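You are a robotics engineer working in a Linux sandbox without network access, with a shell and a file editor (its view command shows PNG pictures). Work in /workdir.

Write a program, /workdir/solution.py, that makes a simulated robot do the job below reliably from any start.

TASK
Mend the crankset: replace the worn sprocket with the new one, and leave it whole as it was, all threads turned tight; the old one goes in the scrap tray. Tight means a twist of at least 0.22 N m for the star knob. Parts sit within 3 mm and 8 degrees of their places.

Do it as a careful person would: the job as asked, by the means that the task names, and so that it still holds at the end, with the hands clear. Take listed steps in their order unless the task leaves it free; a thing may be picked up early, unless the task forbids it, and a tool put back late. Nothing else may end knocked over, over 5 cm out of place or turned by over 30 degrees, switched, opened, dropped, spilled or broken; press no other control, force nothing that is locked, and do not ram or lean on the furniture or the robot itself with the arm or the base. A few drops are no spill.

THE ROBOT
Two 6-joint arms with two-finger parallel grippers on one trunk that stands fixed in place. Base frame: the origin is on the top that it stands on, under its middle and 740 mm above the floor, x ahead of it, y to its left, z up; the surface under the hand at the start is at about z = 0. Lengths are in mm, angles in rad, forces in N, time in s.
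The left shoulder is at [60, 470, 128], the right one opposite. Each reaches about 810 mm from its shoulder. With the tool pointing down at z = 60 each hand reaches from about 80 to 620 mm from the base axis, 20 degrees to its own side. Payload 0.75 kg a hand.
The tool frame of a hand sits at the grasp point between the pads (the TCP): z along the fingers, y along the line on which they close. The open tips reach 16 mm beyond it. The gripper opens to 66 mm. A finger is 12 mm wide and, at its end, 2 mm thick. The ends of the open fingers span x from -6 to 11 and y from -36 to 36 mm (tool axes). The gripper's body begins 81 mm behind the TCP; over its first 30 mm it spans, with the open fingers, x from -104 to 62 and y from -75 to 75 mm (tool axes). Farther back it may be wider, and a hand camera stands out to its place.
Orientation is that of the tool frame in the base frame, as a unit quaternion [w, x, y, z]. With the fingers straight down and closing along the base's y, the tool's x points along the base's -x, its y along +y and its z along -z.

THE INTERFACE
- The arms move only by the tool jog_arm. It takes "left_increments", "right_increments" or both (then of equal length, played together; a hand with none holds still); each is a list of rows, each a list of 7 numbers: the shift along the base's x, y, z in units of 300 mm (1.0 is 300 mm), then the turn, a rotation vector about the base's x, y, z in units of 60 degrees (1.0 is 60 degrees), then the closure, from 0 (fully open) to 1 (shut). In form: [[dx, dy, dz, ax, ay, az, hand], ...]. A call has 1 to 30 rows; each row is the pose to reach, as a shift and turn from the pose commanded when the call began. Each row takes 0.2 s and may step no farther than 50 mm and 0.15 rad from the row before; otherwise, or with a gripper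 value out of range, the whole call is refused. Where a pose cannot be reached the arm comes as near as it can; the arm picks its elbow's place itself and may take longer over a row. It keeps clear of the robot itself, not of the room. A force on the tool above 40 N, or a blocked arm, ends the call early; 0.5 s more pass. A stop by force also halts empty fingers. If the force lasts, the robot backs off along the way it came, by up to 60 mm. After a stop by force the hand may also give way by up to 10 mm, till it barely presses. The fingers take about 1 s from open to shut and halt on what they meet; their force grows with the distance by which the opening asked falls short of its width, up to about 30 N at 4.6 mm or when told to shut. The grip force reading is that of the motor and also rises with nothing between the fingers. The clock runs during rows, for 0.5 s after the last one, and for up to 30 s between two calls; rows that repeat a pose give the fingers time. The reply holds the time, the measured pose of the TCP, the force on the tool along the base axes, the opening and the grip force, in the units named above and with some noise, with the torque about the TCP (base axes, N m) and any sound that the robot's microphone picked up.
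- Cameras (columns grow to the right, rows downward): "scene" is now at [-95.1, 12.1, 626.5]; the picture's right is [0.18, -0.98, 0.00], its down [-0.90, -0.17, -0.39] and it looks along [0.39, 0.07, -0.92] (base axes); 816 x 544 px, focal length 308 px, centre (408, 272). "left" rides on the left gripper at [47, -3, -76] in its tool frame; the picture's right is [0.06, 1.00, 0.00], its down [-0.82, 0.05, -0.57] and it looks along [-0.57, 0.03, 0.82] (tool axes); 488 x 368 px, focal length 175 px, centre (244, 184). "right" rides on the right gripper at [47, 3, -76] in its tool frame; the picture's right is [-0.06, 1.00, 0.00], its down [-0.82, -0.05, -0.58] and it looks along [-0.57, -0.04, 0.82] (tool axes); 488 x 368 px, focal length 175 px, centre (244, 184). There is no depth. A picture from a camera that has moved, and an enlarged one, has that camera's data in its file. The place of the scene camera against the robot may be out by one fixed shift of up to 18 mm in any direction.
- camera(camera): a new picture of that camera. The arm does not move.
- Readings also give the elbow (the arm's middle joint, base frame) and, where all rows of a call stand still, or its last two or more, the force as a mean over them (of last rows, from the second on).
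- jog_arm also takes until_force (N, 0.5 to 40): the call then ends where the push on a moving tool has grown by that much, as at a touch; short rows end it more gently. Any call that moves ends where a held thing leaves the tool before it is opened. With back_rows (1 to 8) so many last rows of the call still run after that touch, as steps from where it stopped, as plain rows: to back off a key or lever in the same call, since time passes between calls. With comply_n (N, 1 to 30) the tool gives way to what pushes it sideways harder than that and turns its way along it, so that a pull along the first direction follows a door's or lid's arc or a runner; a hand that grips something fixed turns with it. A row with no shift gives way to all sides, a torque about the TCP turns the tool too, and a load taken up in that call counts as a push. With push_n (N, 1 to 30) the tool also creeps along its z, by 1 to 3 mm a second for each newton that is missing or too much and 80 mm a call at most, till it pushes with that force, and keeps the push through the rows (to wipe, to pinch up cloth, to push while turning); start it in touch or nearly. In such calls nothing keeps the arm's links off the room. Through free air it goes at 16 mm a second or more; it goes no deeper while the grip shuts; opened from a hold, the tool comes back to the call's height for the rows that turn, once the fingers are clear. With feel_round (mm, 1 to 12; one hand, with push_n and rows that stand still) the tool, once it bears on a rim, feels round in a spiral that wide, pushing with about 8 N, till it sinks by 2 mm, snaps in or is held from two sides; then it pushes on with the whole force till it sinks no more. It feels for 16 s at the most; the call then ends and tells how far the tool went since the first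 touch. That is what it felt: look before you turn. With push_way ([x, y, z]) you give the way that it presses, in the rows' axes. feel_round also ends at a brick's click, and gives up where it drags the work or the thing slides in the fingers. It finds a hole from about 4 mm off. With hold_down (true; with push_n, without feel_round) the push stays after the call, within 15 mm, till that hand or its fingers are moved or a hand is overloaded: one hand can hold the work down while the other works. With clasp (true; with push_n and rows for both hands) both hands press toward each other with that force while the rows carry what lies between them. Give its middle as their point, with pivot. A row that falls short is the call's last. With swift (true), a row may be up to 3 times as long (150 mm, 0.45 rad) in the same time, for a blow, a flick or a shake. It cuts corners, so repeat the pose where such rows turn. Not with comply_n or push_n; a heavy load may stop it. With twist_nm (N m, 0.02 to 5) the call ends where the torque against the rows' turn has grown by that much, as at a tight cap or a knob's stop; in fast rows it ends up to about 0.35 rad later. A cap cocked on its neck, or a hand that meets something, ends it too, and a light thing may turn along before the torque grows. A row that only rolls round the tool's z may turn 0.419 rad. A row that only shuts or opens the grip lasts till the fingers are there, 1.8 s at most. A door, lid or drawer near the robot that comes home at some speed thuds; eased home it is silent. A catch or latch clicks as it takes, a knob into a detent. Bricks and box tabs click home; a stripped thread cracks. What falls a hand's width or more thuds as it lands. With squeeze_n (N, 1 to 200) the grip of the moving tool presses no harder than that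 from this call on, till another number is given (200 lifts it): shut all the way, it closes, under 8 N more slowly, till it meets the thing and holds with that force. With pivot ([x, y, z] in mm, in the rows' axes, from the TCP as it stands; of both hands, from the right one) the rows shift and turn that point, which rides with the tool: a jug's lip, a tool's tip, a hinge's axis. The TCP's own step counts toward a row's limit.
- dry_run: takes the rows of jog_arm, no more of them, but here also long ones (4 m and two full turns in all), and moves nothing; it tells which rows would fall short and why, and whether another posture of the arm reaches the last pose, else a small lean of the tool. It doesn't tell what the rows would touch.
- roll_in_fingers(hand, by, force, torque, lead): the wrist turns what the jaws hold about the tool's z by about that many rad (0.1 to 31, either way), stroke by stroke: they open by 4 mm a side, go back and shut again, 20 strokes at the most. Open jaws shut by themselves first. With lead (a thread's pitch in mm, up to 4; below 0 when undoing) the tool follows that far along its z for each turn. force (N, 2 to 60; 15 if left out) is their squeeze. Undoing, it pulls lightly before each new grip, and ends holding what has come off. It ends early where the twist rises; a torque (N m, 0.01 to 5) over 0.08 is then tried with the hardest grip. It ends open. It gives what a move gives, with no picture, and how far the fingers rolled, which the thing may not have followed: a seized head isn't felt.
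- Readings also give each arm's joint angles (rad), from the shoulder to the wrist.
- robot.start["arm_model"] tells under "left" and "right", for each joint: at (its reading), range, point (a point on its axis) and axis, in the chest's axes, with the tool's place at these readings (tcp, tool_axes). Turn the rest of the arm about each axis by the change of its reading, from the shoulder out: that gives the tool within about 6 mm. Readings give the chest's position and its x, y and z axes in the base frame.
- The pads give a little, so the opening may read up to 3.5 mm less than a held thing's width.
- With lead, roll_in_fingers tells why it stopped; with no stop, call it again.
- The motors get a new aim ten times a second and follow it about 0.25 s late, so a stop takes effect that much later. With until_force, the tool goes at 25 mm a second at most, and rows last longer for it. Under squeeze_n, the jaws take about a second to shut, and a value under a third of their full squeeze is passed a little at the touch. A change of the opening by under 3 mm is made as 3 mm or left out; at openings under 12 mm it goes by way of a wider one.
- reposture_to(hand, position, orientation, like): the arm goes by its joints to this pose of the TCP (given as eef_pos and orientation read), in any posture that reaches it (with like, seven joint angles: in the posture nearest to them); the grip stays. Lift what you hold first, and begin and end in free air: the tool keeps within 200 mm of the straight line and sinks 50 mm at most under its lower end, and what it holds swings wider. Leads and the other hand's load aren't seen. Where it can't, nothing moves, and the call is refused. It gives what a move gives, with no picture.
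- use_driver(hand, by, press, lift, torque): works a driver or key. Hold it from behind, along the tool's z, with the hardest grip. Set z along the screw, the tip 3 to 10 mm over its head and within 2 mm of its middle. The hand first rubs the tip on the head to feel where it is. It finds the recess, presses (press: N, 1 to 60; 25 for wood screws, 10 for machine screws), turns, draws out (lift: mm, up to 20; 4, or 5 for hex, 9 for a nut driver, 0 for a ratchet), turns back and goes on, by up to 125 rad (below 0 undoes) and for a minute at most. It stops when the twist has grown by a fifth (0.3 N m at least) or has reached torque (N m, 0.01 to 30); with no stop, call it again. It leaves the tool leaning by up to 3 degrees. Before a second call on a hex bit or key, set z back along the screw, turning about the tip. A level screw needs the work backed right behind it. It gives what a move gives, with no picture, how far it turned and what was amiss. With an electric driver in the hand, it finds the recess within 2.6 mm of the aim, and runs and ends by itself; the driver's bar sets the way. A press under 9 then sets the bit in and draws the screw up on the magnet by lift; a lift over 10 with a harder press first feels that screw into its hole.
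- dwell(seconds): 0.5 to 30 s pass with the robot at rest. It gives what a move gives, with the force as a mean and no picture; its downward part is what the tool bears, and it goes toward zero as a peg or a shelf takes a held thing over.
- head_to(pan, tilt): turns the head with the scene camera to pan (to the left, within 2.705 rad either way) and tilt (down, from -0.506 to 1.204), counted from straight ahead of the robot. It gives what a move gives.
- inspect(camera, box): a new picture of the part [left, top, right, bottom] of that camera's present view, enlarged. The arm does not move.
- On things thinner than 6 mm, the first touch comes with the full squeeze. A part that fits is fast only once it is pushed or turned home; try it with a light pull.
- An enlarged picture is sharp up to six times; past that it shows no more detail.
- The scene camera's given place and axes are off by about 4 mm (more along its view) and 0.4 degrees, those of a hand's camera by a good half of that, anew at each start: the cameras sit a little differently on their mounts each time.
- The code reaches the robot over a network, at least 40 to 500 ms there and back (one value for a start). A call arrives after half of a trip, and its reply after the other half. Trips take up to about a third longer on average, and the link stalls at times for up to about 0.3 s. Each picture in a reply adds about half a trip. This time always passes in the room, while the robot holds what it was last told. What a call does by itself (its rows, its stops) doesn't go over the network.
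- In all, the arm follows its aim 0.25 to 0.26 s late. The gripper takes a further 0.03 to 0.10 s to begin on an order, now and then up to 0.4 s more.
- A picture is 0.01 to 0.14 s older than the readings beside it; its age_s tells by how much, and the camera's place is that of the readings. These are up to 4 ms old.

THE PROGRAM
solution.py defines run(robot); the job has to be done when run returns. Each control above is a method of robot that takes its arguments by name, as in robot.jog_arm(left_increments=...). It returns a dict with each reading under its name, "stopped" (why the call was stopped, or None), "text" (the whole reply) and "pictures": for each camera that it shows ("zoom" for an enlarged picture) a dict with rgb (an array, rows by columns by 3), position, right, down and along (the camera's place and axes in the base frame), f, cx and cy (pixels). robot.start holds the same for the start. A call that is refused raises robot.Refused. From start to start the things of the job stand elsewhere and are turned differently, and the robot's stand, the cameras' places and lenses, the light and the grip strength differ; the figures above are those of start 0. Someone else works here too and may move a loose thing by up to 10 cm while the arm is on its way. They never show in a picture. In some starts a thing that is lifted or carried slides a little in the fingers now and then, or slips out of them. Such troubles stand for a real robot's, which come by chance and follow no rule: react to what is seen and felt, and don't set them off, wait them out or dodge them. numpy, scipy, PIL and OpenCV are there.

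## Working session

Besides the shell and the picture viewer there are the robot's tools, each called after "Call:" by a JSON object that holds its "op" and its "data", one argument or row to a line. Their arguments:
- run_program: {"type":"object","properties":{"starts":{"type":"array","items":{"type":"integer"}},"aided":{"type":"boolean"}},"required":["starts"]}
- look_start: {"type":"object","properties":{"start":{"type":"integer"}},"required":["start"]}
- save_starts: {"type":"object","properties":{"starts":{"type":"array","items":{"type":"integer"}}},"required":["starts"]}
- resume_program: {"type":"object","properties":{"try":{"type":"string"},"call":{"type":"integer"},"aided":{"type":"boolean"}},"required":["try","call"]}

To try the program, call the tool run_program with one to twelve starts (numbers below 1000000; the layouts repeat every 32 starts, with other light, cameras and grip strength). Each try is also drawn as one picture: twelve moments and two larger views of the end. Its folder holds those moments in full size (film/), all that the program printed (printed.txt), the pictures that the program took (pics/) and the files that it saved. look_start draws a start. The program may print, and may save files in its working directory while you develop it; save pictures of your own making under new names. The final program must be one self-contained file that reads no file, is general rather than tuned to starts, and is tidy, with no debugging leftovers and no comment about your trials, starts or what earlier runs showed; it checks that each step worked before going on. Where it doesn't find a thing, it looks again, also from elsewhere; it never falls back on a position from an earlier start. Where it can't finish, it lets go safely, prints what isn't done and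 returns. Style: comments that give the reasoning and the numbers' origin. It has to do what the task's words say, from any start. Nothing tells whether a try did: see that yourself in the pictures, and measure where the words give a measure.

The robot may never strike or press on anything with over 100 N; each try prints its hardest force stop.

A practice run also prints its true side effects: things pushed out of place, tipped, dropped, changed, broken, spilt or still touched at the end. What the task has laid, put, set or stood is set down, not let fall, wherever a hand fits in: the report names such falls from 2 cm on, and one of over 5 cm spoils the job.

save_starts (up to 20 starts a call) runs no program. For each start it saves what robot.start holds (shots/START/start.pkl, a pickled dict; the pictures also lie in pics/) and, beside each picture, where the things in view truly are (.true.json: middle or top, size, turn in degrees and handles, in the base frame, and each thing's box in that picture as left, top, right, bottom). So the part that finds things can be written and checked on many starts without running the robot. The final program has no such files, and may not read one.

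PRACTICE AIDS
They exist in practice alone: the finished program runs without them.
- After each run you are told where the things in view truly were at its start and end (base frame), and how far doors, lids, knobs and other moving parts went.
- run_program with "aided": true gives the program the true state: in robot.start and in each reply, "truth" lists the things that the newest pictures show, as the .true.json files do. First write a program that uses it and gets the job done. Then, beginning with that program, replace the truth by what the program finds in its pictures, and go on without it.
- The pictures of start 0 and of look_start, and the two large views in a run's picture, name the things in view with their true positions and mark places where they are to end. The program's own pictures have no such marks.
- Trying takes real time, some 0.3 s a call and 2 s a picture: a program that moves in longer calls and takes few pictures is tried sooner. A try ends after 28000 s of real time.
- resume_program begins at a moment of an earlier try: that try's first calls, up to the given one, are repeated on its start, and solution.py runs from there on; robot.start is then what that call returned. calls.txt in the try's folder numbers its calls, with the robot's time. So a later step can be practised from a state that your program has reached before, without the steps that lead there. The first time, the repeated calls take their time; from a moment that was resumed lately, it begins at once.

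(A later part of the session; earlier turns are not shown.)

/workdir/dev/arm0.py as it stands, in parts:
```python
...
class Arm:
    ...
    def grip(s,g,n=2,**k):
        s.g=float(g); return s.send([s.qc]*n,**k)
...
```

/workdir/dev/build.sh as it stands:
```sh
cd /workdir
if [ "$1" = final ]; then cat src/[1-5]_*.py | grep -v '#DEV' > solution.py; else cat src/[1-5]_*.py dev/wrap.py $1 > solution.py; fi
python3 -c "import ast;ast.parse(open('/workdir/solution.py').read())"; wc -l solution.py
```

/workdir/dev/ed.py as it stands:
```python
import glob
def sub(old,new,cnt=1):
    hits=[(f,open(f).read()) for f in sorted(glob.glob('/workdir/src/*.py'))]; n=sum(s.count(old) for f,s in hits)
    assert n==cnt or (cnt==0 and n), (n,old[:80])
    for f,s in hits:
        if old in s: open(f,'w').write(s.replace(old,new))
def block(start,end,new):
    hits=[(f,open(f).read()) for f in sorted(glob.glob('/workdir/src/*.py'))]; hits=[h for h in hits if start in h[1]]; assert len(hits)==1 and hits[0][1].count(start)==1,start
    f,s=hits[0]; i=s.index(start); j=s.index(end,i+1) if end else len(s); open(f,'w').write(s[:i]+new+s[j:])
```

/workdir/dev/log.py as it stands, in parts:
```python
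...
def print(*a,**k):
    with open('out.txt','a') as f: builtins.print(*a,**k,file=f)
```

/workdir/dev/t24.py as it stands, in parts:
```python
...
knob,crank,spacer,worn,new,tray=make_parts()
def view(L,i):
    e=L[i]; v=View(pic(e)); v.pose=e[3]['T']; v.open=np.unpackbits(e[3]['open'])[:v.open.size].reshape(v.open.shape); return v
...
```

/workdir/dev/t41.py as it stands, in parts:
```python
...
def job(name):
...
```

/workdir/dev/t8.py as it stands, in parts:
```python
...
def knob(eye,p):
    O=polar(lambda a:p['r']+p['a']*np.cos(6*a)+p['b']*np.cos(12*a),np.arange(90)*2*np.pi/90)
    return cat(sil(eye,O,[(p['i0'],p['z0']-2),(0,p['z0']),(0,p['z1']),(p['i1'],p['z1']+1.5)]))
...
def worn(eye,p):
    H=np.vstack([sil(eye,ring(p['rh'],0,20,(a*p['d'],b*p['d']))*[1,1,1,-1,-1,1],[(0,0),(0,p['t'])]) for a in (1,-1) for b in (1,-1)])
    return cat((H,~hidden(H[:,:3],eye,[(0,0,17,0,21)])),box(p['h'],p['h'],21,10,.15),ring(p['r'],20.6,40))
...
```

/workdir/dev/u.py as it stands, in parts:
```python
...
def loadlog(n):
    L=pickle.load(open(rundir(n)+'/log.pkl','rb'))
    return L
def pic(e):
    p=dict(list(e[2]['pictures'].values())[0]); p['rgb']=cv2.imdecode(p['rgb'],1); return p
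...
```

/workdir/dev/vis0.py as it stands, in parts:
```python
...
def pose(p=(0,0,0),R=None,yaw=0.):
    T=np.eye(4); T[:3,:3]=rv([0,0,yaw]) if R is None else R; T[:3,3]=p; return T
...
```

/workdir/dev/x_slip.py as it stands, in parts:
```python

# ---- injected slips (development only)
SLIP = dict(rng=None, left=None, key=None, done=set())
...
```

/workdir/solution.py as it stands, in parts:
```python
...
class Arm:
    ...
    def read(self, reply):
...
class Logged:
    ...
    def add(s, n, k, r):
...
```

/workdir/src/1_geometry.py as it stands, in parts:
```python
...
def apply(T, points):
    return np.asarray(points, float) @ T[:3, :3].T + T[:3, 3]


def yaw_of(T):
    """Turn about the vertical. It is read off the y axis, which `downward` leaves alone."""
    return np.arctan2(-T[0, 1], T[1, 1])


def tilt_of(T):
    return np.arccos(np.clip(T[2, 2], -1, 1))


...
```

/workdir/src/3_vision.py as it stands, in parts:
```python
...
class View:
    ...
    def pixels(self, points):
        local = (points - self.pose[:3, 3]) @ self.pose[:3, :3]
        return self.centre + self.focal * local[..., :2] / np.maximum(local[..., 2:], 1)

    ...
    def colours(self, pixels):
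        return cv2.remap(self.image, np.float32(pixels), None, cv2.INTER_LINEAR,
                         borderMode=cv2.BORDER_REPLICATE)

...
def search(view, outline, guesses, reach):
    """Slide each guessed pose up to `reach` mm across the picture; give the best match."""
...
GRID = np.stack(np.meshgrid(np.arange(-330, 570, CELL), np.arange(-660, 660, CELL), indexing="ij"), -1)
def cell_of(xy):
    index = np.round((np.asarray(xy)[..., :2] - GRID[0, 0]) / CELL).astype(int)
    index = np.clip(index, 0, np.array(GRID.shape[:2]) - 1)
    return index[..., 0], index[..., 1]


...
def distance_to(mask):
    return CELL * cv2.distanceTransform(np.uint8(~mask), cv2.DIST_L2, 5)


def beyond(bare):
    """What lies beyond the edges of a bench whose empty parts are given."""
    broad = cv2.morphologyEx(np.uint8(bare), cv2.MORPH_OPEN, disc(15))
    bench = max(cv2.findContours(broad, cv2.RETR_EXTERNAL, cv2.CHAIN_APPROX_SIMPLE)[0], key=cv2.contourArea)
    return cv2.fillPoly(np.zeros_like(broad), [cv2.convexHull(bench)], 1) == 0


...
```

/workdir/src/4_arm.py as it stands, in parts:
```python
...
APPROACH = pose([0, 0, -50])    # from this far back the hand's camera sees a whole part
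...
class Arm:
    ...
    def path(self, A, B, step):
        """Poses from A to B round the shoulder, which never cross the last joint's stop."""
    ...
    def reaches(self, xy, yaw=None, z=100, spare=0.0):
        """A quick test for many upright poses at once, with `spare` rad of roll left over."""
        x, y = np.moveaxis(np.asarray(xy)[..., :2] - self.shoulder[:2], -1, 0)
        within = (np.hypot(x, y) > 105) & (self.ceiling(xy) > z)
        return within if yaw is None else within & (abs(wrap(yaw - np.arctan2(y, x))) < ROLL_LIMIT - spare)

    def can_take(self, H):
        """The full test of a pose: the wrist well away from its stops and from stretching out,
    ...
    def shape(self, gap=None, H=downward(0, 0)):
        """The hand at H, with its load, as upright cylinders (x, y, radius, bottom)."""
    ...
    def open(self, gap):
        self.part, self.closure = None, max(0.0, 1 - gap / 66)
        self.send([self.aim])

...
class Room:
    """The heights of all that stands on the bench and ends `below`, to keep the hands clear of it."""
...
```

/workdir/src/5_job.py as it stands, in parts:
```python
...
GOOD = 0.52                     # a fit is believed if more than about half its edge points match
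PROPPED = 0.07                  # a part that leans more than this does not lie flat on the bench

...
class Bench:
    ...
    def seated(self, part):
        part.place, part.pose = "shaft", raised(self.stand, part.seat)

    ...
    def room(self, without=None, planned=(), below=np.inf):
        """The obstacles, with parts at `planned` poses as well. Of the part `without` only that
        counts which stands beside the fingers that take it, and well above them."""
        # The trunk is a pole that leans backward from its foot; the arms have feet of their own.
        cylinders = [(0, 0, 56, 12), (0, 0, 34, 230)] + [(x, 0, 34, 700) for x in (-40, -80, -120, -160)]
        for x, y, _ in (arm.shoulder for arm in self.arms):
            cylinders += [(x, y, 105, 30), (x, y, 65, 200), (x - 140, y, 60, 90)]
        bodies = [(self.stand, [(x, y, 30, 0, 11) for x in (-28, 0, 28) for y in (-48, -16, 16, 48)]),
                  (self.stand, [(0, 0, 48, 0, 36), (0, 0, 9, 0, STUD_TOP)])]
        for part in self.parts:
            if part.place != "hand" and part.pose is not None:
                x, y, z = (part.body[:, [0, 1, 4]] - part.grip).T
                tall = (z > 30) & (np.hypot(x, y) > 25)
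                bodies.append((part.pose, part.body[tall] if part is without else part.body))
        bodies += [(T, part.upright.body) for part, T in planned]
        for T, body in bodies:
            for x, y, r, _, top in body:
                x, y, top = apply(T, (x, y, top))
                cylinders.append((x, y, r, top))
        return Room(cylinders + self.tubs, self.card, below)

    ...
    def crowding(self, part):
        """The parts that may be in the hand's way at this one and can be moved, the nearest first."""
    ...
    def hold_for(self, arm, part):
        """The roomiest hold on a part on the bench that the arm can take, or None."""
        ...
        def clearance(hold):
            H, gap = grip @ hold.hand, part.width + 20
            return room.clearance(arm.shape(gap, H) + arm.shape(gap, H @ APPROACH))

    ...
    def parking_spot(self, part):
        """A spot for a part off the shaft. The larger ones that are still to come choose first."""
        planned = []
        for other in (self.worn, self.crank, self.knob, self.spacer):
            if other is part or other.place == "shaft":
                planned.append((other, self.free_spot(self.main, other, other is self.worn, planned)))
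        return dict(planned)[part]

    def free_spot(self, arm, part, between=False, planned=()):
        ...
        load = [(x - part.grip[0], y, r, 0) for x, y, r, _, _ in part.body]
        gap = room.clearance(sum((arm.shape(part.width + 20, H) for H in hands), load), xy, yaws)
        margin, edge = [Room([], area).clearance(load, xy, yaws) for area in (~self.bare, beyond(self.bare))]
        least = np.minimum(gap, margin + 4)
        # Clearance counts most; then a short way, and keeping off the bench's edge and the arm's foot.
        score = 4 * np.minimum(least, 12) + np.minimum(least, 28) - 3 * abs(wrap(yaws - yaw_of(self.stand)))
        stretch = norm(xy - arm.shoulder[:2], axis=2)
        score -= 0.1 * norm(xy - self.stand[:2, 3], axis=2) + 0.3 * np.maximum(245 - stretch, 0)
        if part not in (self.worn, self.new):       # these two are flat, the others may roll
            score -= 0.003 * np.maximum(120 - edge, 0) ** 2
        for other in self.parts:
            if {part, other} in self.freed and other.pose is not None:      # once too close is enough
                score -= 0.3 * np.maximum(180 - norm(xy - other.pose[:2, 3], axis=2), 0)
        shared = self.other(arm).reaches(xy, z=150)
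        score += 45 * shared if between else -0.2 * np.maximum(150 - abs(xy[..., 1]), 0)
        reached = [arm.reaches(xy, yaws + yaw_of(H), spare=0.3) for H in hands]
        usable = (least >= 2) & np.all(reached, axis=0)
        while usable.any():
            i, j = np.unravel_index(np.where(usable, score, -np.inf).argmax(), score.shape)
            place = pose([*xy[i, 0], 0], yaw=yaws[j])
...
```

```bash
cd /workdir/dev; cat > t51.py <<'E'
from t41 import *
J,v=job('51_185')
J.seated(J.new); J.worn.place='bench'; J.worn.pose=pose([-131,240,0]); J.knob.place='bench'; J.knob.pose=pose([-74.2,79.5,0],yaw=np.radians(-28))
arm=J.main; part=J.knob; print(arm.side, arm.shoulder)
room=J.room(without=part); grip=part.pose@pose(part.grip)
res=[]
for h in part.holds:
    H=grip@h.hand; sh=arm.shape(61,H)+arm.shape(61,H@APPROACH)
    cl=[float(room.clearance([c])) for c in sh]; k=int(np.argmin(cl))
    res.append((min(cl),np.degrees(yaw_of(H)),np.degrees(np.pi-tilt_of(H)),H[:3,2],k,np.array(sh[k]),arm.can_take(H),arm.can_take(H@APPROACH)))
for r in sorted(res,key=lambda r:-r[0])[:14]: print(round(r[0]),round(r[1]),round(r[2]),r[3],r[4],r[5].round(),r[6],r[7])
im=np.uint8(np.clip(1.5*v.colours(v.pixels(np.dstack([GRID,0*GRID[...,0]])))**2,0,255))[:,:,::-1].copy()
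hm=cv2.applyColorMap(np.uint8(np.clip(room.heights,0,255)),cv2.COLORMAP_JET)
o=np.hstack([im[20:180,160:340][::-1,::-1],hm[20:180,160:340][::-1,::-1]])
cv2.imwrite('m.png',cv2.resize(o,None,fx=3,fy=3,interpolation=cv2.INTER_NEAREST))
print(v.pose[:3,3])
E
python3 t51.py
```

```text
left [ 60.2 470.  128. ]
-5 77 17 [-0.07 -0.29 -0.96] 13 [-129.  109.   26.   50.] False False
-9 -103 32 [-0.12 -0.51 -0.85] 1 [-58. 148.  22.  39.] False False
-12 62 0 [ 0.  0. -1.] 1 [-95.  40.  22.  83.] False False
-13 47 17 [-0.2  -0.22 -0.96] 18 [  4. 163.  28. 111.] True True
-13 92 32 [ 0.02 -0.52 -0.85] 13 [-136.  103.   26.   39.] False True
-14 47 0 [ 0.  0. -1.] 14 [-27.  42.  26.  61.] True True
-16 -133 32 [-0.36 -0.38 -0.85] 1 [-26. 131.  22.  39.] False True
-16 -118 32 [-0.25 -0.46 -0.85] 1 [-41. 142.  22.  39.] False False
-17 92 17 [ 0.01 -0.3  -0.96] 13 [-135.   94.   26.   50.] True True
-17 122 0 [ 0.  0. -1.] 13 [-128.   52.   26.   61.] True True
-17 -88 32 [ 0.02 -0.52 -0.85] 14 [-135.   94.   26.   44.] False True
-18 77 0 [ 0.  0. -1.] 1 [-84.  36.  22.  83.] False False
-19 -133 17 [-0.2  -0.22 -0.96] 3 [-111.   40.   28.  111.] True True
-20 32 17 [-0.25 -0.16 -0.96] 14 [-28.  37.  26.  50.] True True
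[-97.1    0.   621.22]
```

View /workdir/dev/m.png

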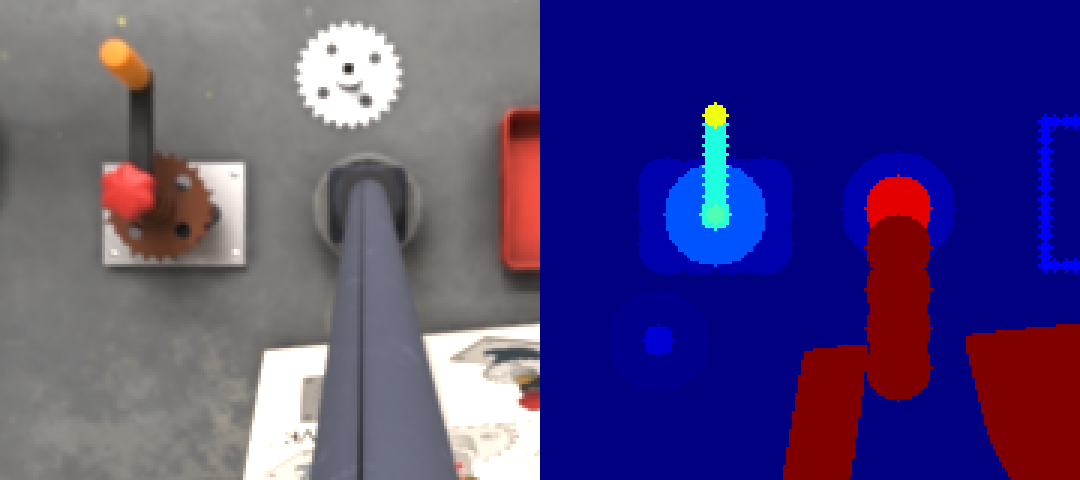

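```bash
cd /workdir/dev; cat > t52.py <<'E'
from t24 import *
L=loadlog('50_174'); ims=[]
idx=[i for i,e in enumerate(L) if e[0]=='camera' and e[1].get('camera')!='scene' and i>320]
print(idx)
for i in idx[:6]:
    v=view(L,i); im=np.uint8(np.clip(1.6*pic(L[i])['rgb'][:,:,::-1].astype(float),0,255)).copy()
    print(i,v.pose[:3,3].round(),v.pose[:3,2].round(2))
    for x,col in ((0,(0,255,0)),(-80,(0,255,255)),(-160,(0,0,255))):
        for z in range(0,401,50):
            p=np.array([x,0,z],float)
            if (p-v.pose[:3,3])@v.pose[:3,2]>20: cv2.circle(im,tuple(int(c) for c in v.pixels(p)),2,col,-1)
    ims.append(im)
while len(ims)%3: ims.append(0*ims[0])
cv2.imwrite('m.png',np.vstack([np.hstack(ims[i:i+3]) for i in range(0,len(ims),3)]))
E
python3 t52.py
```

```text
[340, 343, 349, 355, 361]
340 [ 23. 236. 307.] [ 0.58  0.03 -0.82]
343 [ 19. 248. 308.] [ 0.26  0.51 -0.82]
349 [  7. 248. 307.] [-0.31  0.48 -0.82]
355 [ -1. 241. 307.] [-0.58 -0.03 -0.82]
361 [  4. 228. 307.] [-0.26 -0.51 -0.82]
```

View /workdir/dev/m.png

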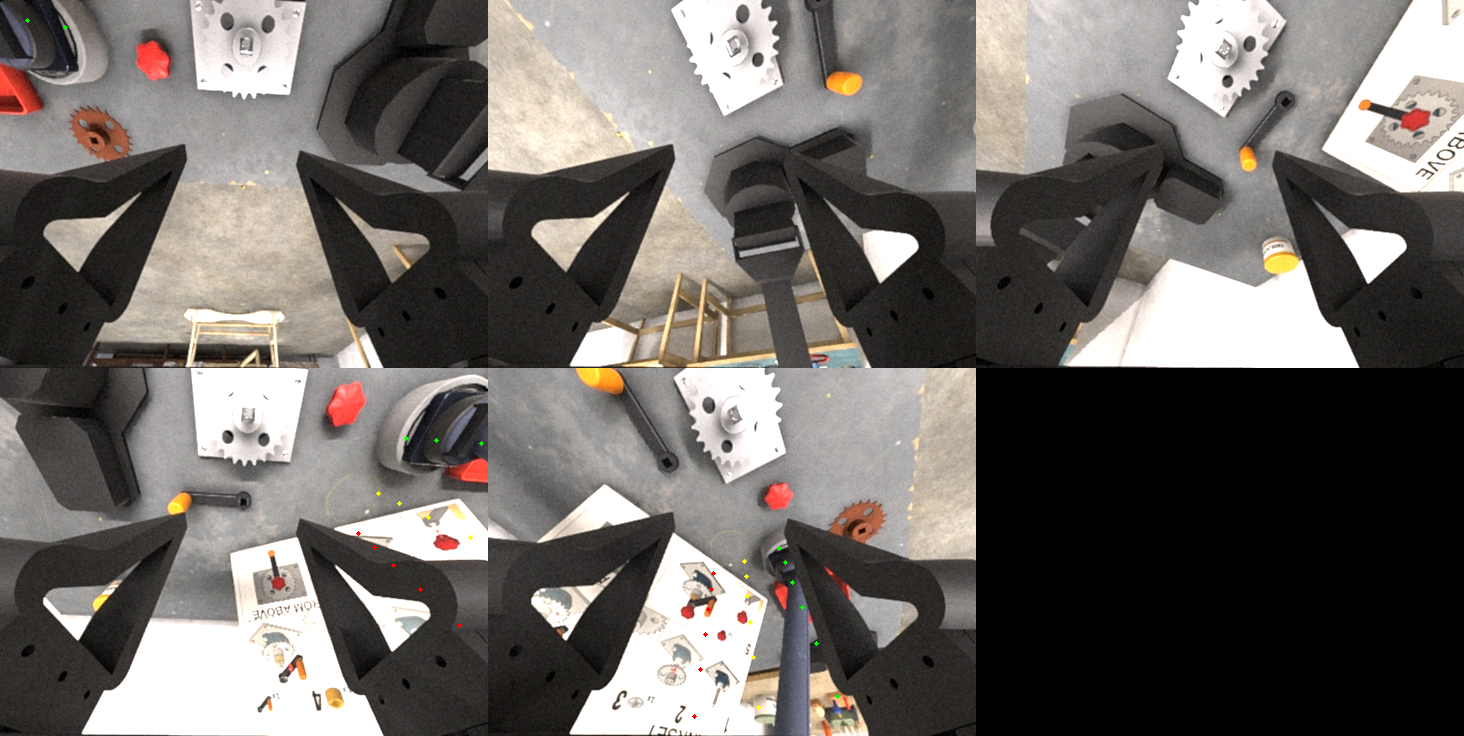

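```bash
cd /workdir/dev; cat > t53.py <<'E'
from t24 import *
L=loadlog('50_174'); v=view(L,361); p=pic(L[361])
# side view rectified on plane y=0
X,Z=np.meshgrid(np.arange(-220,120,.5),np.arange(420,-10,-.5)); P=np.dstack([X,0*X,Z])
im=np.uint8(np.clip(2.2*v.colours(v.pixels(P))**2,0,255))[:,:,::-1].copy()
for x in range(-200,120,20):
    for z in range(0,420,20): cv2.circle(im,(int((x+220)*2),int((420-z)*2)),2 if x%100==0 and z%100==0 else 1,(0,255,0) if x else (0,0,255),-1)
# scene view rectified on the plane of the pole
idx=[i for i,e in enumerate(L) if e[0]=='camera' and e[1].get('camera')=='scene']; s=view(L,idx[1]); print(s.pose[:3,3])
Y,Z=np.meshgrid(np.arange(100,-100,-.5),np.arange(420,-10,-.5)); P=np.dstack([-np.maximum(Z-60,0)*0.21,Y,Z])
i2=np.uint8(np.clip(2.2*s.colours(s.pixels(P))**2,0,255))[:,:,::-1].copy()
for y in range(-80,100,20):
    for z in range(0,420,20): cv2.circle(i2,(int((100-y)*2),int((420-z)*2)),1,(0,255,0) if y else (0,0,255),-1)
cv2.imwrite('m.png',np.hstack([im,i2]))
E
python3 t53.py
```

```text
[-97.1    0.1  620.72]
```

View /workdir/dev/m.png

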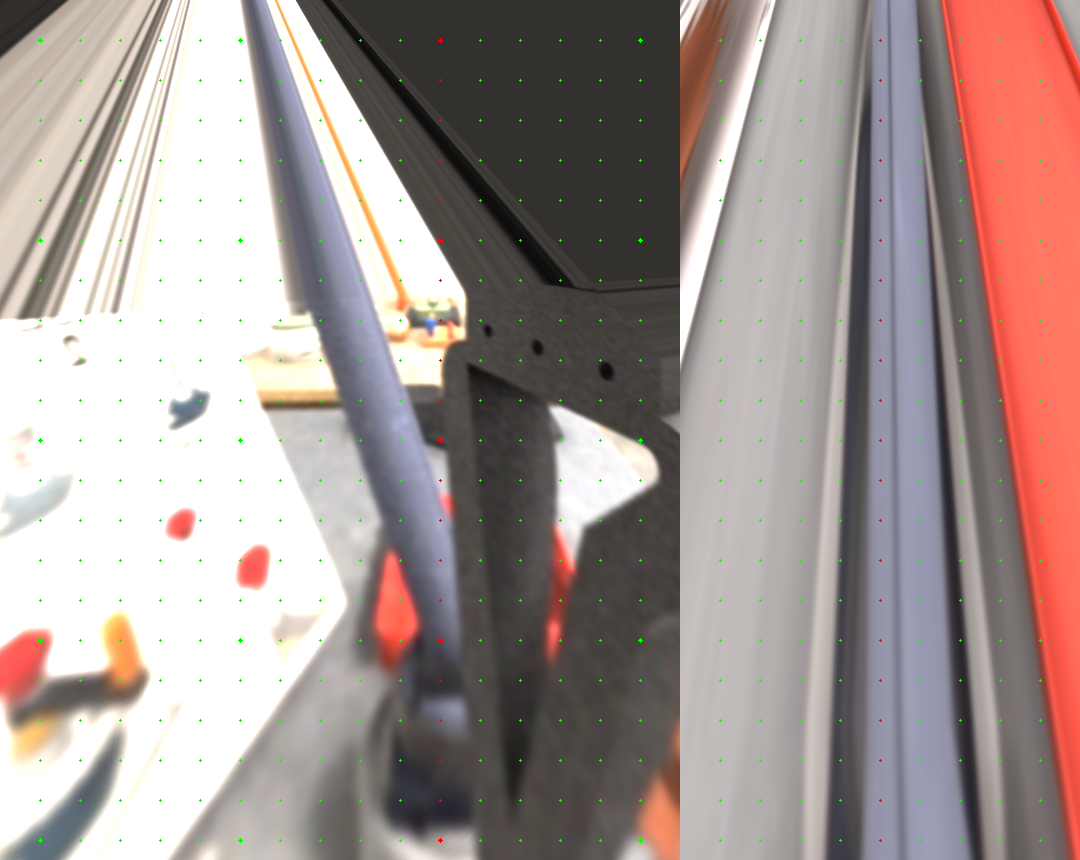

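```bash
cd /workdir/dev; cat > t54.py <<'E'
import re,glob,numpy as np
ev=[];n=0
for r in ('034','035','048','050','051'):
  for d in sorted(glob.glob(f'/workdir/runs/{r}_*')):
    last={};n+=1
    for l in open(d+'/out.txt'):
        w=l.split()
        if len(w)>2 and w[1]=='LOST': last.pop(w[2],None)
        if len(w)>2 and w[1]=='shut': last.pop(w[2],None)
        m=re.search(r'T\[([^\]]*)\]',l)
        if len(w)>2 and w[1]=='locate' and m:
            p=np.array(eval(m.group(1)))[:2]
            if w[2] in last and np.linalg.norm(p-last[w[2]])>15: ev.append((d[-12:],w[2],last[w[2]],p,round(np.linalg.norm(p-last[w[2]]))))
            last[w[2]]=p
print(n)
for e in ev: print(*e)
E
python3 t54.py
```

```text
60
035_start135 spacer [247. 231.] [294. 302.] 85
035_start142 scrap [  20. -160.] [  23. -134.] 26
048_start152 spacer [ 38. 113.] [-14.  78.] 63
050_start157 spacer [252. 336.] [270. 277.] 62
050_start158 worn [148. -66.] [125.  -8.] 62
050_start172 spacer [  31. -160.] [ 29. -87.] 73
050_start174 spacer [-99. 151.] [-146.  105.] 66
050_start177 spacer [ 251. -310.] [ 269. -243.] 69
050_start178 star [164. 350.] [146. 294.] 59
051_start174 spacer [-125.  243.] [-186.  250.] 61
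051_start182 star [ 67. 284.] [ 32. 325.] 54
051_start185 star [-108.  133.] [-77.  81.] 61
051_start186 spacer [168. 157.] [102. 112.] 80
```

```bash
cd /workdir/dev; nproc; cat > t55.py <<'E'
import os; os.environ['OMP_NUM_THREADS']=os.environ['OPENBLAS_NUM_THREADS']='1'
from t41 import *
from multiprocessing import Pool
cv2.setNumThreads(1)
t24.note=lambda *a:None; t24.dev_true=lambda *a:''
def one(name):
    J,v=job(name); out=[]; spots=[]
    if J.tray.pose is None: print('no tray',name)
    for p in (J.knob,J.crank,J.spacer,J.worn):
        p.pose=J.parking_spot(p); p.place='bench'; spots.append(apply(p.pose,p.grip)[:2].round())
    J.freed=[{a,b} for a in J.parts for b in J.parts]
    for p in (J.new,J.spacer,J.crank,J.knob,J.worn):
        home=p.pose
        for k in range(12):
            a=k*np.pi/6; d=(60,72,85)[k%3]
            p.pose=pose([d*np.cos(a),d*np.sin(a),0])@home
            p.place='hand'; room=J.room(); p.place='bench'
            load=[(*apply(p.pose,(x,y,0))[:2],r,0) for x,y,r,_,_ in p.body]
            if room.clearance(load)<0 or Room([],beyond(J.bare)).clearance(load)<0: continue
            best=None
            for arm in (J.main,J.helper):
                h=arm.reaches(apply(p.pose,p.grip),z=80) and J.hold_for(arm,p)
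                if h:
                    H=p.pose@pose(p.grip)@h.hand; g=p.width+20
                    best=float(J.room(without=p).clearance(arm.shape(g,H)+arm.shape(g,H@APPROACH))); break
            out.append((p.name,best,bool(J.crowding(p)),apply(p.pose,p.grip)[:2].round()))
        p.pose=home
        if p is not J.worn: J.seated(p)
    return name,J.stand[:2,3].round(),spots,out
if __name__=='__main__':
    names=[f'48_{s}' for s in range(145,157)]+[f'50_{s}' for s in (157,158,159,172,173,174,175,176)]+[f'35_{s}' for s in range(133,145)]
    names=[n for n in names if glob.glob(f'/workdir/runs/0{n[:2]}_start{n[3:]}/log.pkl')]
    res=Pool(int(os.cpu_count())).map(one,names,1); pickle.dump(res,open(sys.argv[1],'wb'))
    al=[o for r in res for o in r[3]]
    for n in ('new sprocket','spacer','crank','star knob','worn sprocket'):
        x=[o for o in al if o[0]==n]
        print(f'{n:14s}',len(x),'none',sum(o[1] is None for o in x),'(uncrowded',sum(o[1] is None and not o[2] for o in x),') <0',sum(o[1] is not None and o[1]<0 for o in x),'(',sum(o[1] is not None and o[1]<0 and not o[2] for o in x),')')
E
time python3 t55.py /tmp/base.pkl 2>&1 | tail
```

```text
2
new sprocket   123 none 0 (uncrowded 0 ) <0 0 ( 0 )
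spacer         249 none 10 (uncrowded 7 ) <0 29 ( 13 )
crank          156 none 22 (uncrowded 16 ) <0 22 ( 19 )
star knob      285 none 6 (uncrowded 6 ) <0 20 ( 14 )
worn sprocket  178 none 0 (uncrowded 0 ) <0 0 ( 0 )
real	1m36.489s
user	3m7.435s
sys	0m0.693s
```

```bash
cd /workdir/dev; cat > t56.py <<'E'
import pickle,sys
for n,s,spots,out in pickle.load(open(sys.argv[1],'rb')):
    bad=[f"{o[0][:2]}{tuple(int(c) for c in o[3])}{'X' if o[1] is None else round(o[1])}{'c' if o[2] else ''}".replace(' ','') for o in out if o[1] is None or o[1]<float(sys.argv[2])]
    if bad: print(n,s.astype(int),' '.join(str(tuple(int(c) for c in p)).replace(' ','') for p in spots[:3]),'|',*bad)
E
python3 t56.py /tmp/base.pkl -5
```

```text
48_145 [ 144 -233] (21,-147) (246,-147) (75,-120) | cr(210,-85)-8c
48_146 [ 46 245] (165,141) (57,114) (219,195) | cr(-5,78)X st(129,203)-9c
48_147 [ 56 252] (30,132) (192,159) (138,159) | st(-32,96)-8
48_148 [152 145] (48,222) (219,267) (21,150) | sp(-22,76)-6
48_149 [ 150 -128] (273,-336) (192,-264) (84,-255) | cr(252,-264)Xc cr(118,-222)-8
48_150 [ 46 132] (66,276) (-42,249) (-60,177) | sp(-134,220)Xc sp(-120,177)-7 sp(-103,103)X
48_151 [ 47 235] (-87,294) (-51,150) (129,132) | cr(-51,90)X cr(-15,88)-10
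48_152 [ -4 239] (-105,303) (-60,123) (39,123) | sp(-23,87)-6c cr(14,80)X st(-179,346)-7 st(-148,229)X
48_153 [  6 180] (111,285) (-141,330) (-60,294) | cr(-79,366)X
48_155 [  2 137] (111,240) (-69,258) (-177,294) | sp(-220,220)-9
50_157 [148 242] (264,150) (48,150) (273,339) | cr(108,150)-8 cr(48,90)-6
50_158 [ 148 -251] (345,-381) (282,-318) (75,-138) | cr(222,-318)-8
50_159 [ 46 232] (84,87) (-69,303) (-15,123) | sp(-58,49)X cr(-69,243)X cr(-33,241)X
50_173 [ 90 195] (210,285) (-33,132) (-141,258) | sp(-184,184)-6 cr(-107,174)Xc cr(41,89)-9
50_174 [ 10 230] (-87,150) (-105,285) (39,114) | cr(-167,249)X cr(-148,211)Xc st(-149,114)-6 st(-130,76)X
50_176 [115 196] (237,294) (-24,195) (-42,132) | sp(-102,132)-7 sp(-104,96)-7 sp(-85,58)X sp(-42,72)-5c sp(-6,70)-6c
35_134 [116 192] (12,132) (210,303) (12,204) | sp(-48,204)X sp(-50,168)Xc st(-50,96)X
35_135 [105 145] (183,258) (3,231) (-15,132) | sp(-89,174)-7c sp(-77,96)X sp(-58,58)X sp(-15,72)-7 sp(21,70)-6
35_137 [  5 189] (-105,132) (-105,276) (-150,321) | cr(-148,202)Xc cr(-69,214)Xc st(-167,96)X st(-148,58)X
35_138 [ 57 240] (-87,285) (-42,150) (75,96) | cr(18,150)-8
35_139 [107 195] (228,294) (-15,213) (-24,141) | sp(-98,184)Xc sp(-86,105)-7c sp(-67,67)X sp(-24,81)-7c cr(-89,255)X cr(-75,213)X cr(-58,139)X cr(21,151)-5
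35_141 [ 92 200] (210,294) (-33,141) (-150,267) | sp(-193,193)-6 cr(-107,184)Xc cr(3,79)X
35_142 [  6 238] (-87,150) (-114,285) (39,123) | cr(-176,249)X cr(-157,211)X st(-130,76)X
35_143 [ 155 -242] (291,-390) (291,-273) (363,-336) | cr(231,-273)X cr(229,-309)-8
35_144 [ 94 184] (219,276) (-33,195) (3,267) | cr(-93,195)X cr(-95,159)X
```

```bash
cd /workdir; python3 - <<'E'
import glob,re,collections
c=collections.Counter(); n=0; ex=[]
for d in sorted(glob.glob('runs/0*')):
    try: t=open(d+'/out.txt').read()
    except: continue
    try: src=open(d+'/solution.py').read()
    except: continue
    if 'development only' in src or 'x_slip' in src: continue
    n+=1; seen=set()
    for l in t.splitlines():
        w=l.split()
        if len(w)>2 and w[1]=='LOST': seen.add(w[2])
        if len(w)>3 and w[1]=='locate' and l.count(']')>=2 and w[2] not in seen:
            try: q=float(l.split(']')[2].split()[0])
            except: continue
            if q<0.4:
                c[w[2]]+=1; seen.add(w[2])
                if w[2]=='crank': ex.append(d[5:]+' '+re.sub(' +',' ',l)[:130])
print(n,c); print('\n'.join(ex[:20]))
E
```

```text
187 Counter({'spacer': 13, 'new': 11, 'star': 8, 'worn': 1})
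```

```bash
cd /workdir/dev; cat > t57.py <<'E'
from t41 import *
res={r[0]:r for r in pickle.load(open(sys.argv[1],'rb'))}; ims=[]; t24.note=lambda *a:None
for n in sys.argv[2:]:
    J,v=job(n)
    im=np.uint8(np.clip(1.5*v.colours(v.pixels(np.dstack([GRID,0*GRID[...,0]])))**2,0,255))[:,:,::-1].copy()
    im[J.card]=im[J.card]//2+np.uint8([0,0,100])
    for p,s in zip((J.knob,J.crank,J.spacer,J.worn),res[n][2]):
        r,c=cell_of(s); cv2.circle(im,(int(c),int(r)),{'wo':17,'cr':3,'st':7,'sp':4}[p.name[:2]],(0,255,0))
    for o in res[n][3]:
        if o[0] in('spacer','star knob'):
            r,c=cell_of(o[3]); cv2.circle(im,(int(c),int(r)),1,(0,0,255) if o[1] is None else (0,255,255) if o[1]<0 else (255,200,0),-1)
    im=im[:260,190:410] if J.stand[1,3]>0 else im[:260,30:250]
    im=cv2.resize(im[::-1,::-1],None,fx=1.7,fy=1.7); cv2.putText(im,n,(5,15),0,.5,(0,255,255)); ims.append(im)
while len(ims)%4: ims.append(0*ims[0])
cv2.imwrite('m.png',np.vstack([np.hstack(ims[i:i+4]) for i in range(0,len(ims),4)]))
E
python3 t57.py /tmp/base.pkl 35_134 35_135 35_137 35_139 48_150 48_152 50_176 50_174
```

```text
(no output)
```

View /workdir/dev/m.png

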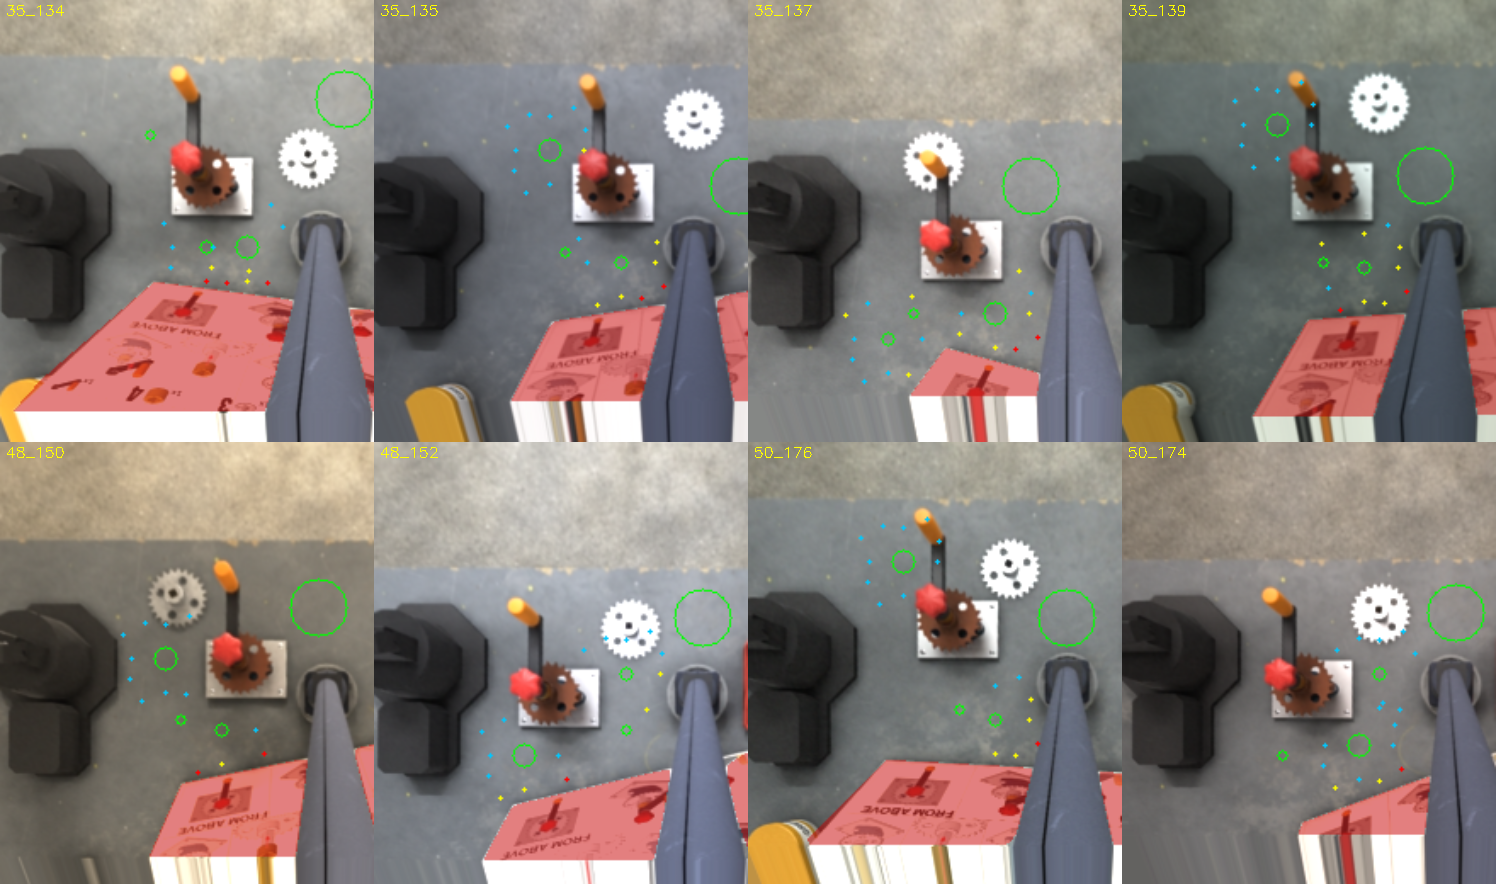

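```bash
cd /workdir; python3 - <<'E'
import sys; sys.path.insert(0,'dev')
from ed import *
sub('''        # The trunk is a pole that leans backward from its foot; the arms have feet of their own.
        cylinders = [(0, 0, 56, 12), (0, 0, 34, 230)] + [(x, 0, 34, 700) for x in (-40, -80, -120, -160)]
''','''        # The trunk is a pole 36 mm thick that leans backward from its foot; the arms have feet of their own.
        cylinders = [(0, 0, 56, 12), (0, 0, 36, 90)] + [(x, 0, 28, 700) for x in range(0, -161, -20)]
''')
sub('''        if part not in (self.worn, self.new):       # these two are flat, the others may roll
            score -= 0.003 * np.maximum(120 - edge, 0) ** 2
''','''        if part not in (self.worn, self.new):       # these two are flat, the others may roll
            nook = room.clearance([(0, 0, 0, 250)], xy)     # the distance from pole and card
            score -= 0.003 * np.maximum(120 - edge, 0) ** 2 + NOOK * np.maximum(160 - nook, 0) ** 2
''')
sub('''PROPPED = 0.07  ''','''import os; NOOK = float(os.environ.get("NOOK", 0.004))  #DEV
PROPPED = 0.07  ''')
E
bash dev/build.sh; cd dev; for k in 0 0.004 0.008; do echo NOOK $k; NOOK=$k python3 t55.py /tmp/n$k.pkl 2>&1 | tail -5; done
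```

```text
2059 solution.py
NOOK 0
new sprocket   123 none 0 (uncrowded 0 ) <0 0 ( 0 )
spacer         248 none 10 (uncrowded 7 ) <0 30 ( 14 )
crank          158 none 23 (uncrowded 17 ) <0 22 ( 19 )
star knob      283 none 5 (uncrowded 5 ) <0 19 ( 13 )
worn sprocket  174 none 0 (uncrowded 0 ) <0 0 ( 0 )
NOOK 0.004
new sprocket   102 none 0 (uncrowded 0 ) <0 0 ( 0 )
spacer         270 none 1 (uncrowded 1 ) <0 18 ( 7 )
crank          222 none 17 (uncrowded 13 ) <0 18 ( 15 )
star knob      264 none 4 (uncrowded 3 ) <0 7 ( 5 )
worn sprocket  173 none 0 (uncrowded 0 ) <0 0 ( 0 )
NOOK 0.008
new sprocket   102 none 0 (uncrowded 0 ) <0 0 ( 0 )
spacer         265 none 0 (uncrowded 0 ) <0 12 ( 5 )
crank          227 none 13 (uncrowded 12 ) <0 14 ( 10 )
star knob      253 none 0 (uncrowded 0 ) <0 1 ( 0 )
worn sprocket  172 none 0 (uncrowded 0 ) <0 0 ( 0 )
```

```bash
cd /workdir/dev; cat > t58.py <<'E'
from t41 import *
A,B=[{r[0]:r for r in pickle.load(open(f,'rb'))} for f in sys.argv[1:3]]; ims=[]; t24.note=lambda *a:None; E=[]
for n in A:
    J,v=job(n); d=distance_to(beyond(J.bare))
    E.append([[d[cell_of(s)] for s in R[n][2]] for R in (A,B)])
    if n not in sys.argv[3:]: continue
    im=np.uint8(np.clip(1.5*v.colours(v.pixels(np.dstack([GRID,0*GRID[...,0]])))**2,0,255))[:,:,::-1].copy()
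    im=cv2.resize(im,None,fx=1.7,fy=1.7)
    for R,col in ((A,(0,0,255)),(B,(0,255,0))):
      for p,s in zip((J.knob,J.crank,J.spacer,J.worn),R[n][2]):
        r,c=cell_of(s); q=(int(c*1.7),int(r*1.7))
        if p is J.crank: cv2.drawMarker(im,q,col,cv2.MARKER_CROSS,16)
        else: cv2.circle(im,q,{'wo':29,'st':12,'sp':7}[p.name[:2]],col)
    im=im[:442,306:680] if J.stand[1,3]>0 else im[:442,68:442]
    im=im[::-1,::-1].copy(); cv2.putText(im,n,(5,15),0,.5,(0,255,255)); ims.append(im)
E=np.array(E); print(np.percentile(E,[0,10,25,50],axis=0).round().transpose(1,2,0))
while len(ims)%4: ims.append(0*ims[0])
cv2.imwrite('m.png',np.vstack([np.hstack(ims[i:i+4]) for i in range(0,len(ims),4)]))
E
python3 t58.py /tmp/n0.pkl /tmp/n0.008.pkl 35_134 35_135 35_137 35_139 48_150 48_152 50_176 50_174 48_155 48_146 50_159 48_145
```

```text
[[[ 87. 114. 117. 159.]
  [102. 144. 186. 258.]
  [ 63. 114. 153. 210.]
  [ 63.  90. 104. 165.]]

 [[ 54.  72. 114. 147.]
  [ 66.  78. 147. 153.]
  [ 54.  87. 110. 165.]
  [ 63.  90. 104. 165.]]]
```

View /workdir/dev/m.png

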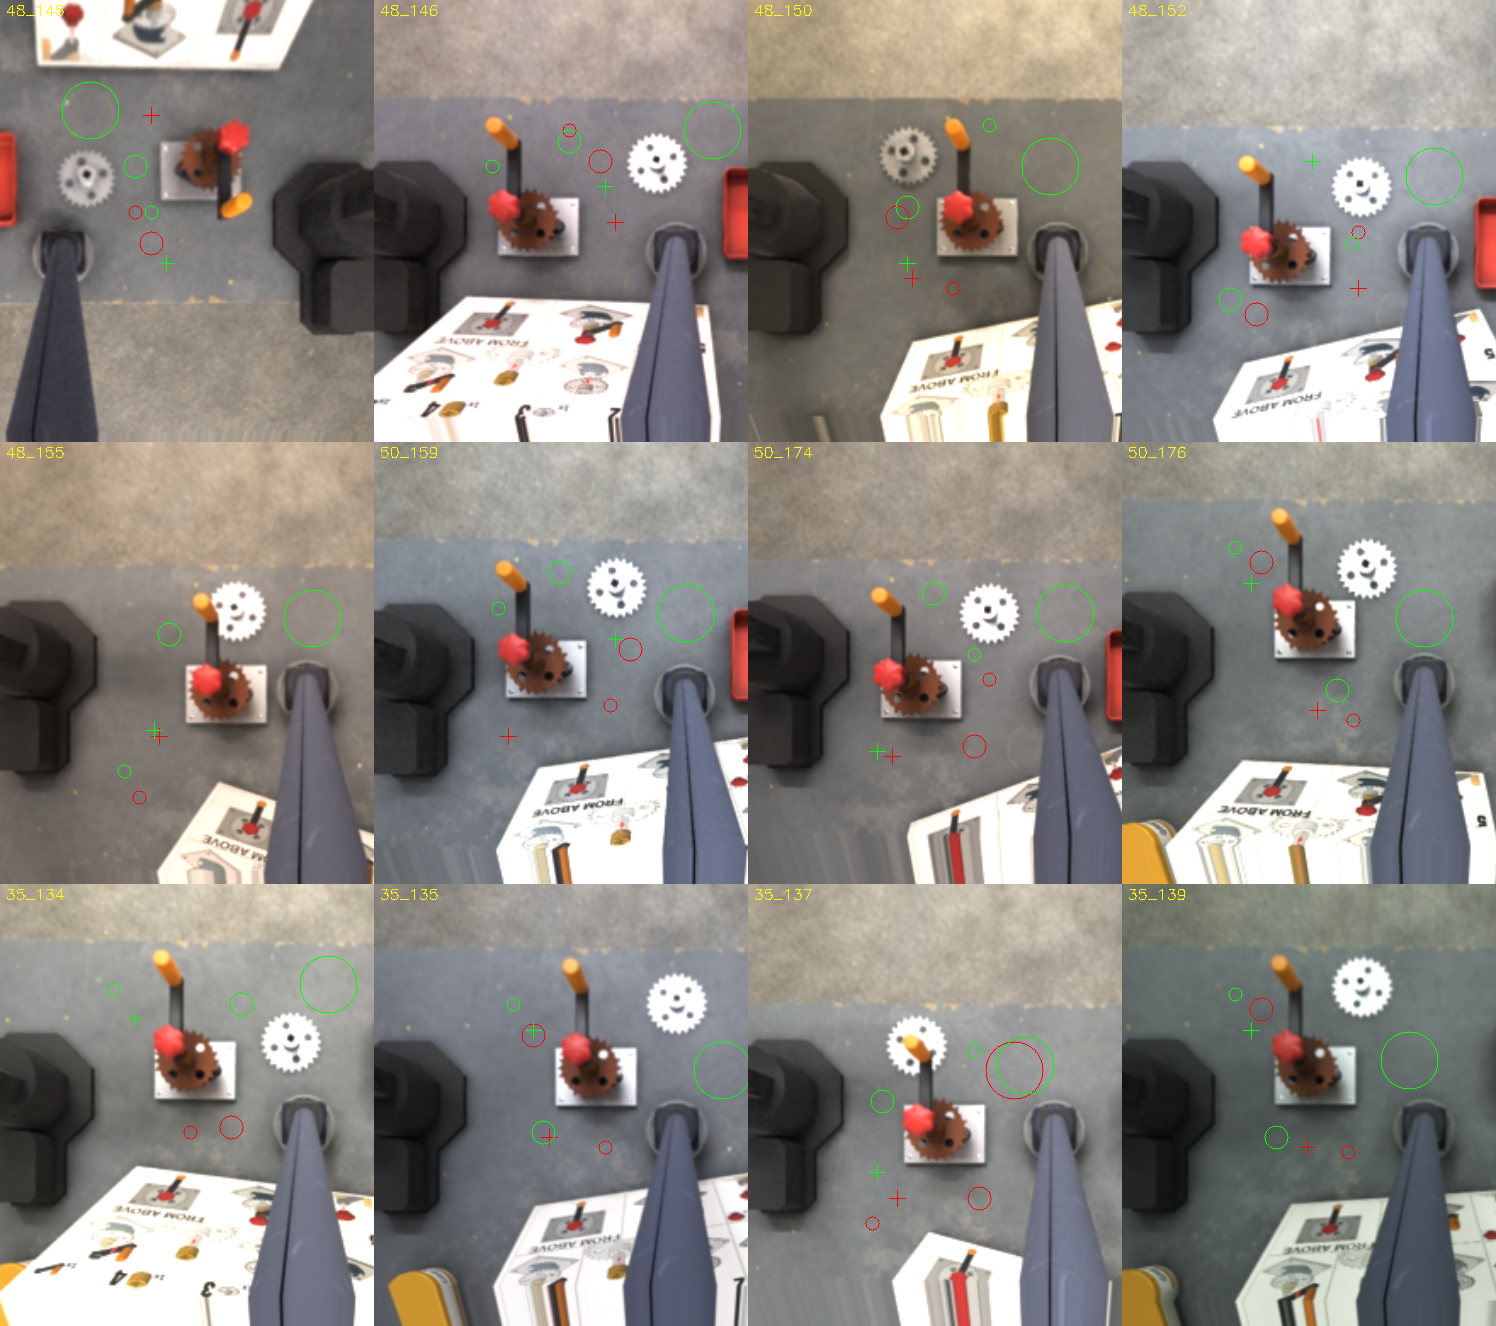

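```bash
cd /workdir; python3 - <<'E'
import sys; sys.path.insert(0,'dev')
from ed import *
sub('''            nook = room.clearance([(0, 0, 0, 250)], xy)     # the distance from pole and card
            score -= 0.003 * np.maximum(120 - edge, 0) ** 2 + NOOK * np.maximum(160 - nook, 0) ** 2
''','''            score -= 0.004 * np.maximum(120 - edge, 0) ** 2
        if part in (self.knob, self.spacer):        # small enough to get into the nook by pole and card
            score -= NOOK * np.maximum(160 - room.clearance([(0, 0, 0, 250)], xy), 0) ** 2
''')
E
bash dev/build.sh; cd dev; for k in 0.004 0.007; do echo NOOK $k; NOOK=$k python3 t55.py /tmp/m$k.pkl 2>&1 | tail -4 | head -3; done; python3 t58.py /tmp/m0.004.pkl /tmp/m0.007.pkl 35_134 35_135 35_137 35_139 48_150 48_152 50_176 50_174 48_155 48_146 50_159 48_145; python3 t56.py /tmp/m0.007.pkl -4 | grep "sp(\|st("
```

```text
2060 solution.py
NOOK 0.004
spacer         275 none 0 (uncrowded 0 ) <0 13 ( 5 )
crank          156 none 23 (uncrowded 21 ) <0 25 ( 21 )
star knob      287 none 3 (uncrowded 2 ) <0 11 ( 5 )
NOOK 0.007
spacer         269 none 0 (uncrowded 0 ) <0 8 ( 5 )
crank          157 none 24 (uncrowded 22 ) <0 25 ( 21 )
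star knob      289 none 1 (uncrowded 1 ) <0 6 ( 0 )
[[[ 87. 114. 117. 153.]
  [102. 144. 213. 258.]
  [ 81.  96. 129. 179.]
  [ 63.  90. 104. 165.]]

 [[ 78. 108. 117. 126.]
  [ 84. 144. 213. 258.]
  [ 57.  81. 120. 180.]
  [ 63.  90. 104. 165.]]]
48_146 [ 46 245] (165,141) (57,114) (201,195) | cr(-5,78)X st(129,203)-9c
48_147 [ 56 252] (147,141) (210,186) (66,150) | sp(23,76)-5c cr(136,228)Xc
48_148 [152 145] (48,222) (210,276) (21,150) | sp(-22,76)-6 cr(148,240)-8
48_150 [ 46 132] (66,276) (-42,249) (-24,321) | sp(-24,381)-5
48_151 [ 47 235] (129,132) (-51,150) (201,177) | cr(-51,90)-6 st(129,192)-9c
48_155 [  2 137] (111,240) (-69,258) (-132,321) | sp(-90,395)-5
35_142 [  6 238] (-78,141) (-114,285) (66,141) | sp(23,67)-6 cr(-176,249)X cr(-157,211)X st(-121,67)X
```

```bash
cd /workdir; sed -i '/^import os; NOOK/d; s/score -= NOOK \*/score -= 0.006 */' src/5_job.py; grep -n -B8 -A3 "0.006 \*" src/5_job.py; bash dev/build.sh; rm -rf src_v52; cp -r src src_v52
```

```text
408-        least = np.minimum(gap, margin + 4)
409-        # Clearance counts most; then a short way, and keeping off the bench's edge and the arm's foot.
410-        score = 4 * np.minimum(least, 12) + np.minimum(least, 28) - 3 * abs(wrap(yaws - yaw_of(self.stand)))
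411-        stretch = norm(xy - arm.shoulder[:2], axis=2)
412-        score -= 0.1 * norm(xy - self.stand[:2, 3], axis=2) + 0.3 * np.maximum(245 - stretch, 0)
413-        if part not in (self.worn, self.new):       # these two are flat, the others may roll
414-            score -= 0.004 * np.maximum(120 - edge, 0) ** 2
415-        if part in (self.knob, self.spacer):        # small enough to get into the nook by pole and card
416:            score -= 0.006 * np.maximum(160 - room.clearance([(0, 0, 0, 250)], xy), 0) ** 2
417-        for other in self.parts:
418-            if {part, other} in self.freed and other.pose is not None:      # once too close is enough
419-                score -= 0.3 * np.maximum(180 - norm(xy - other.pose[:2, 3], axis=2), 0)
2059 solution.py
```

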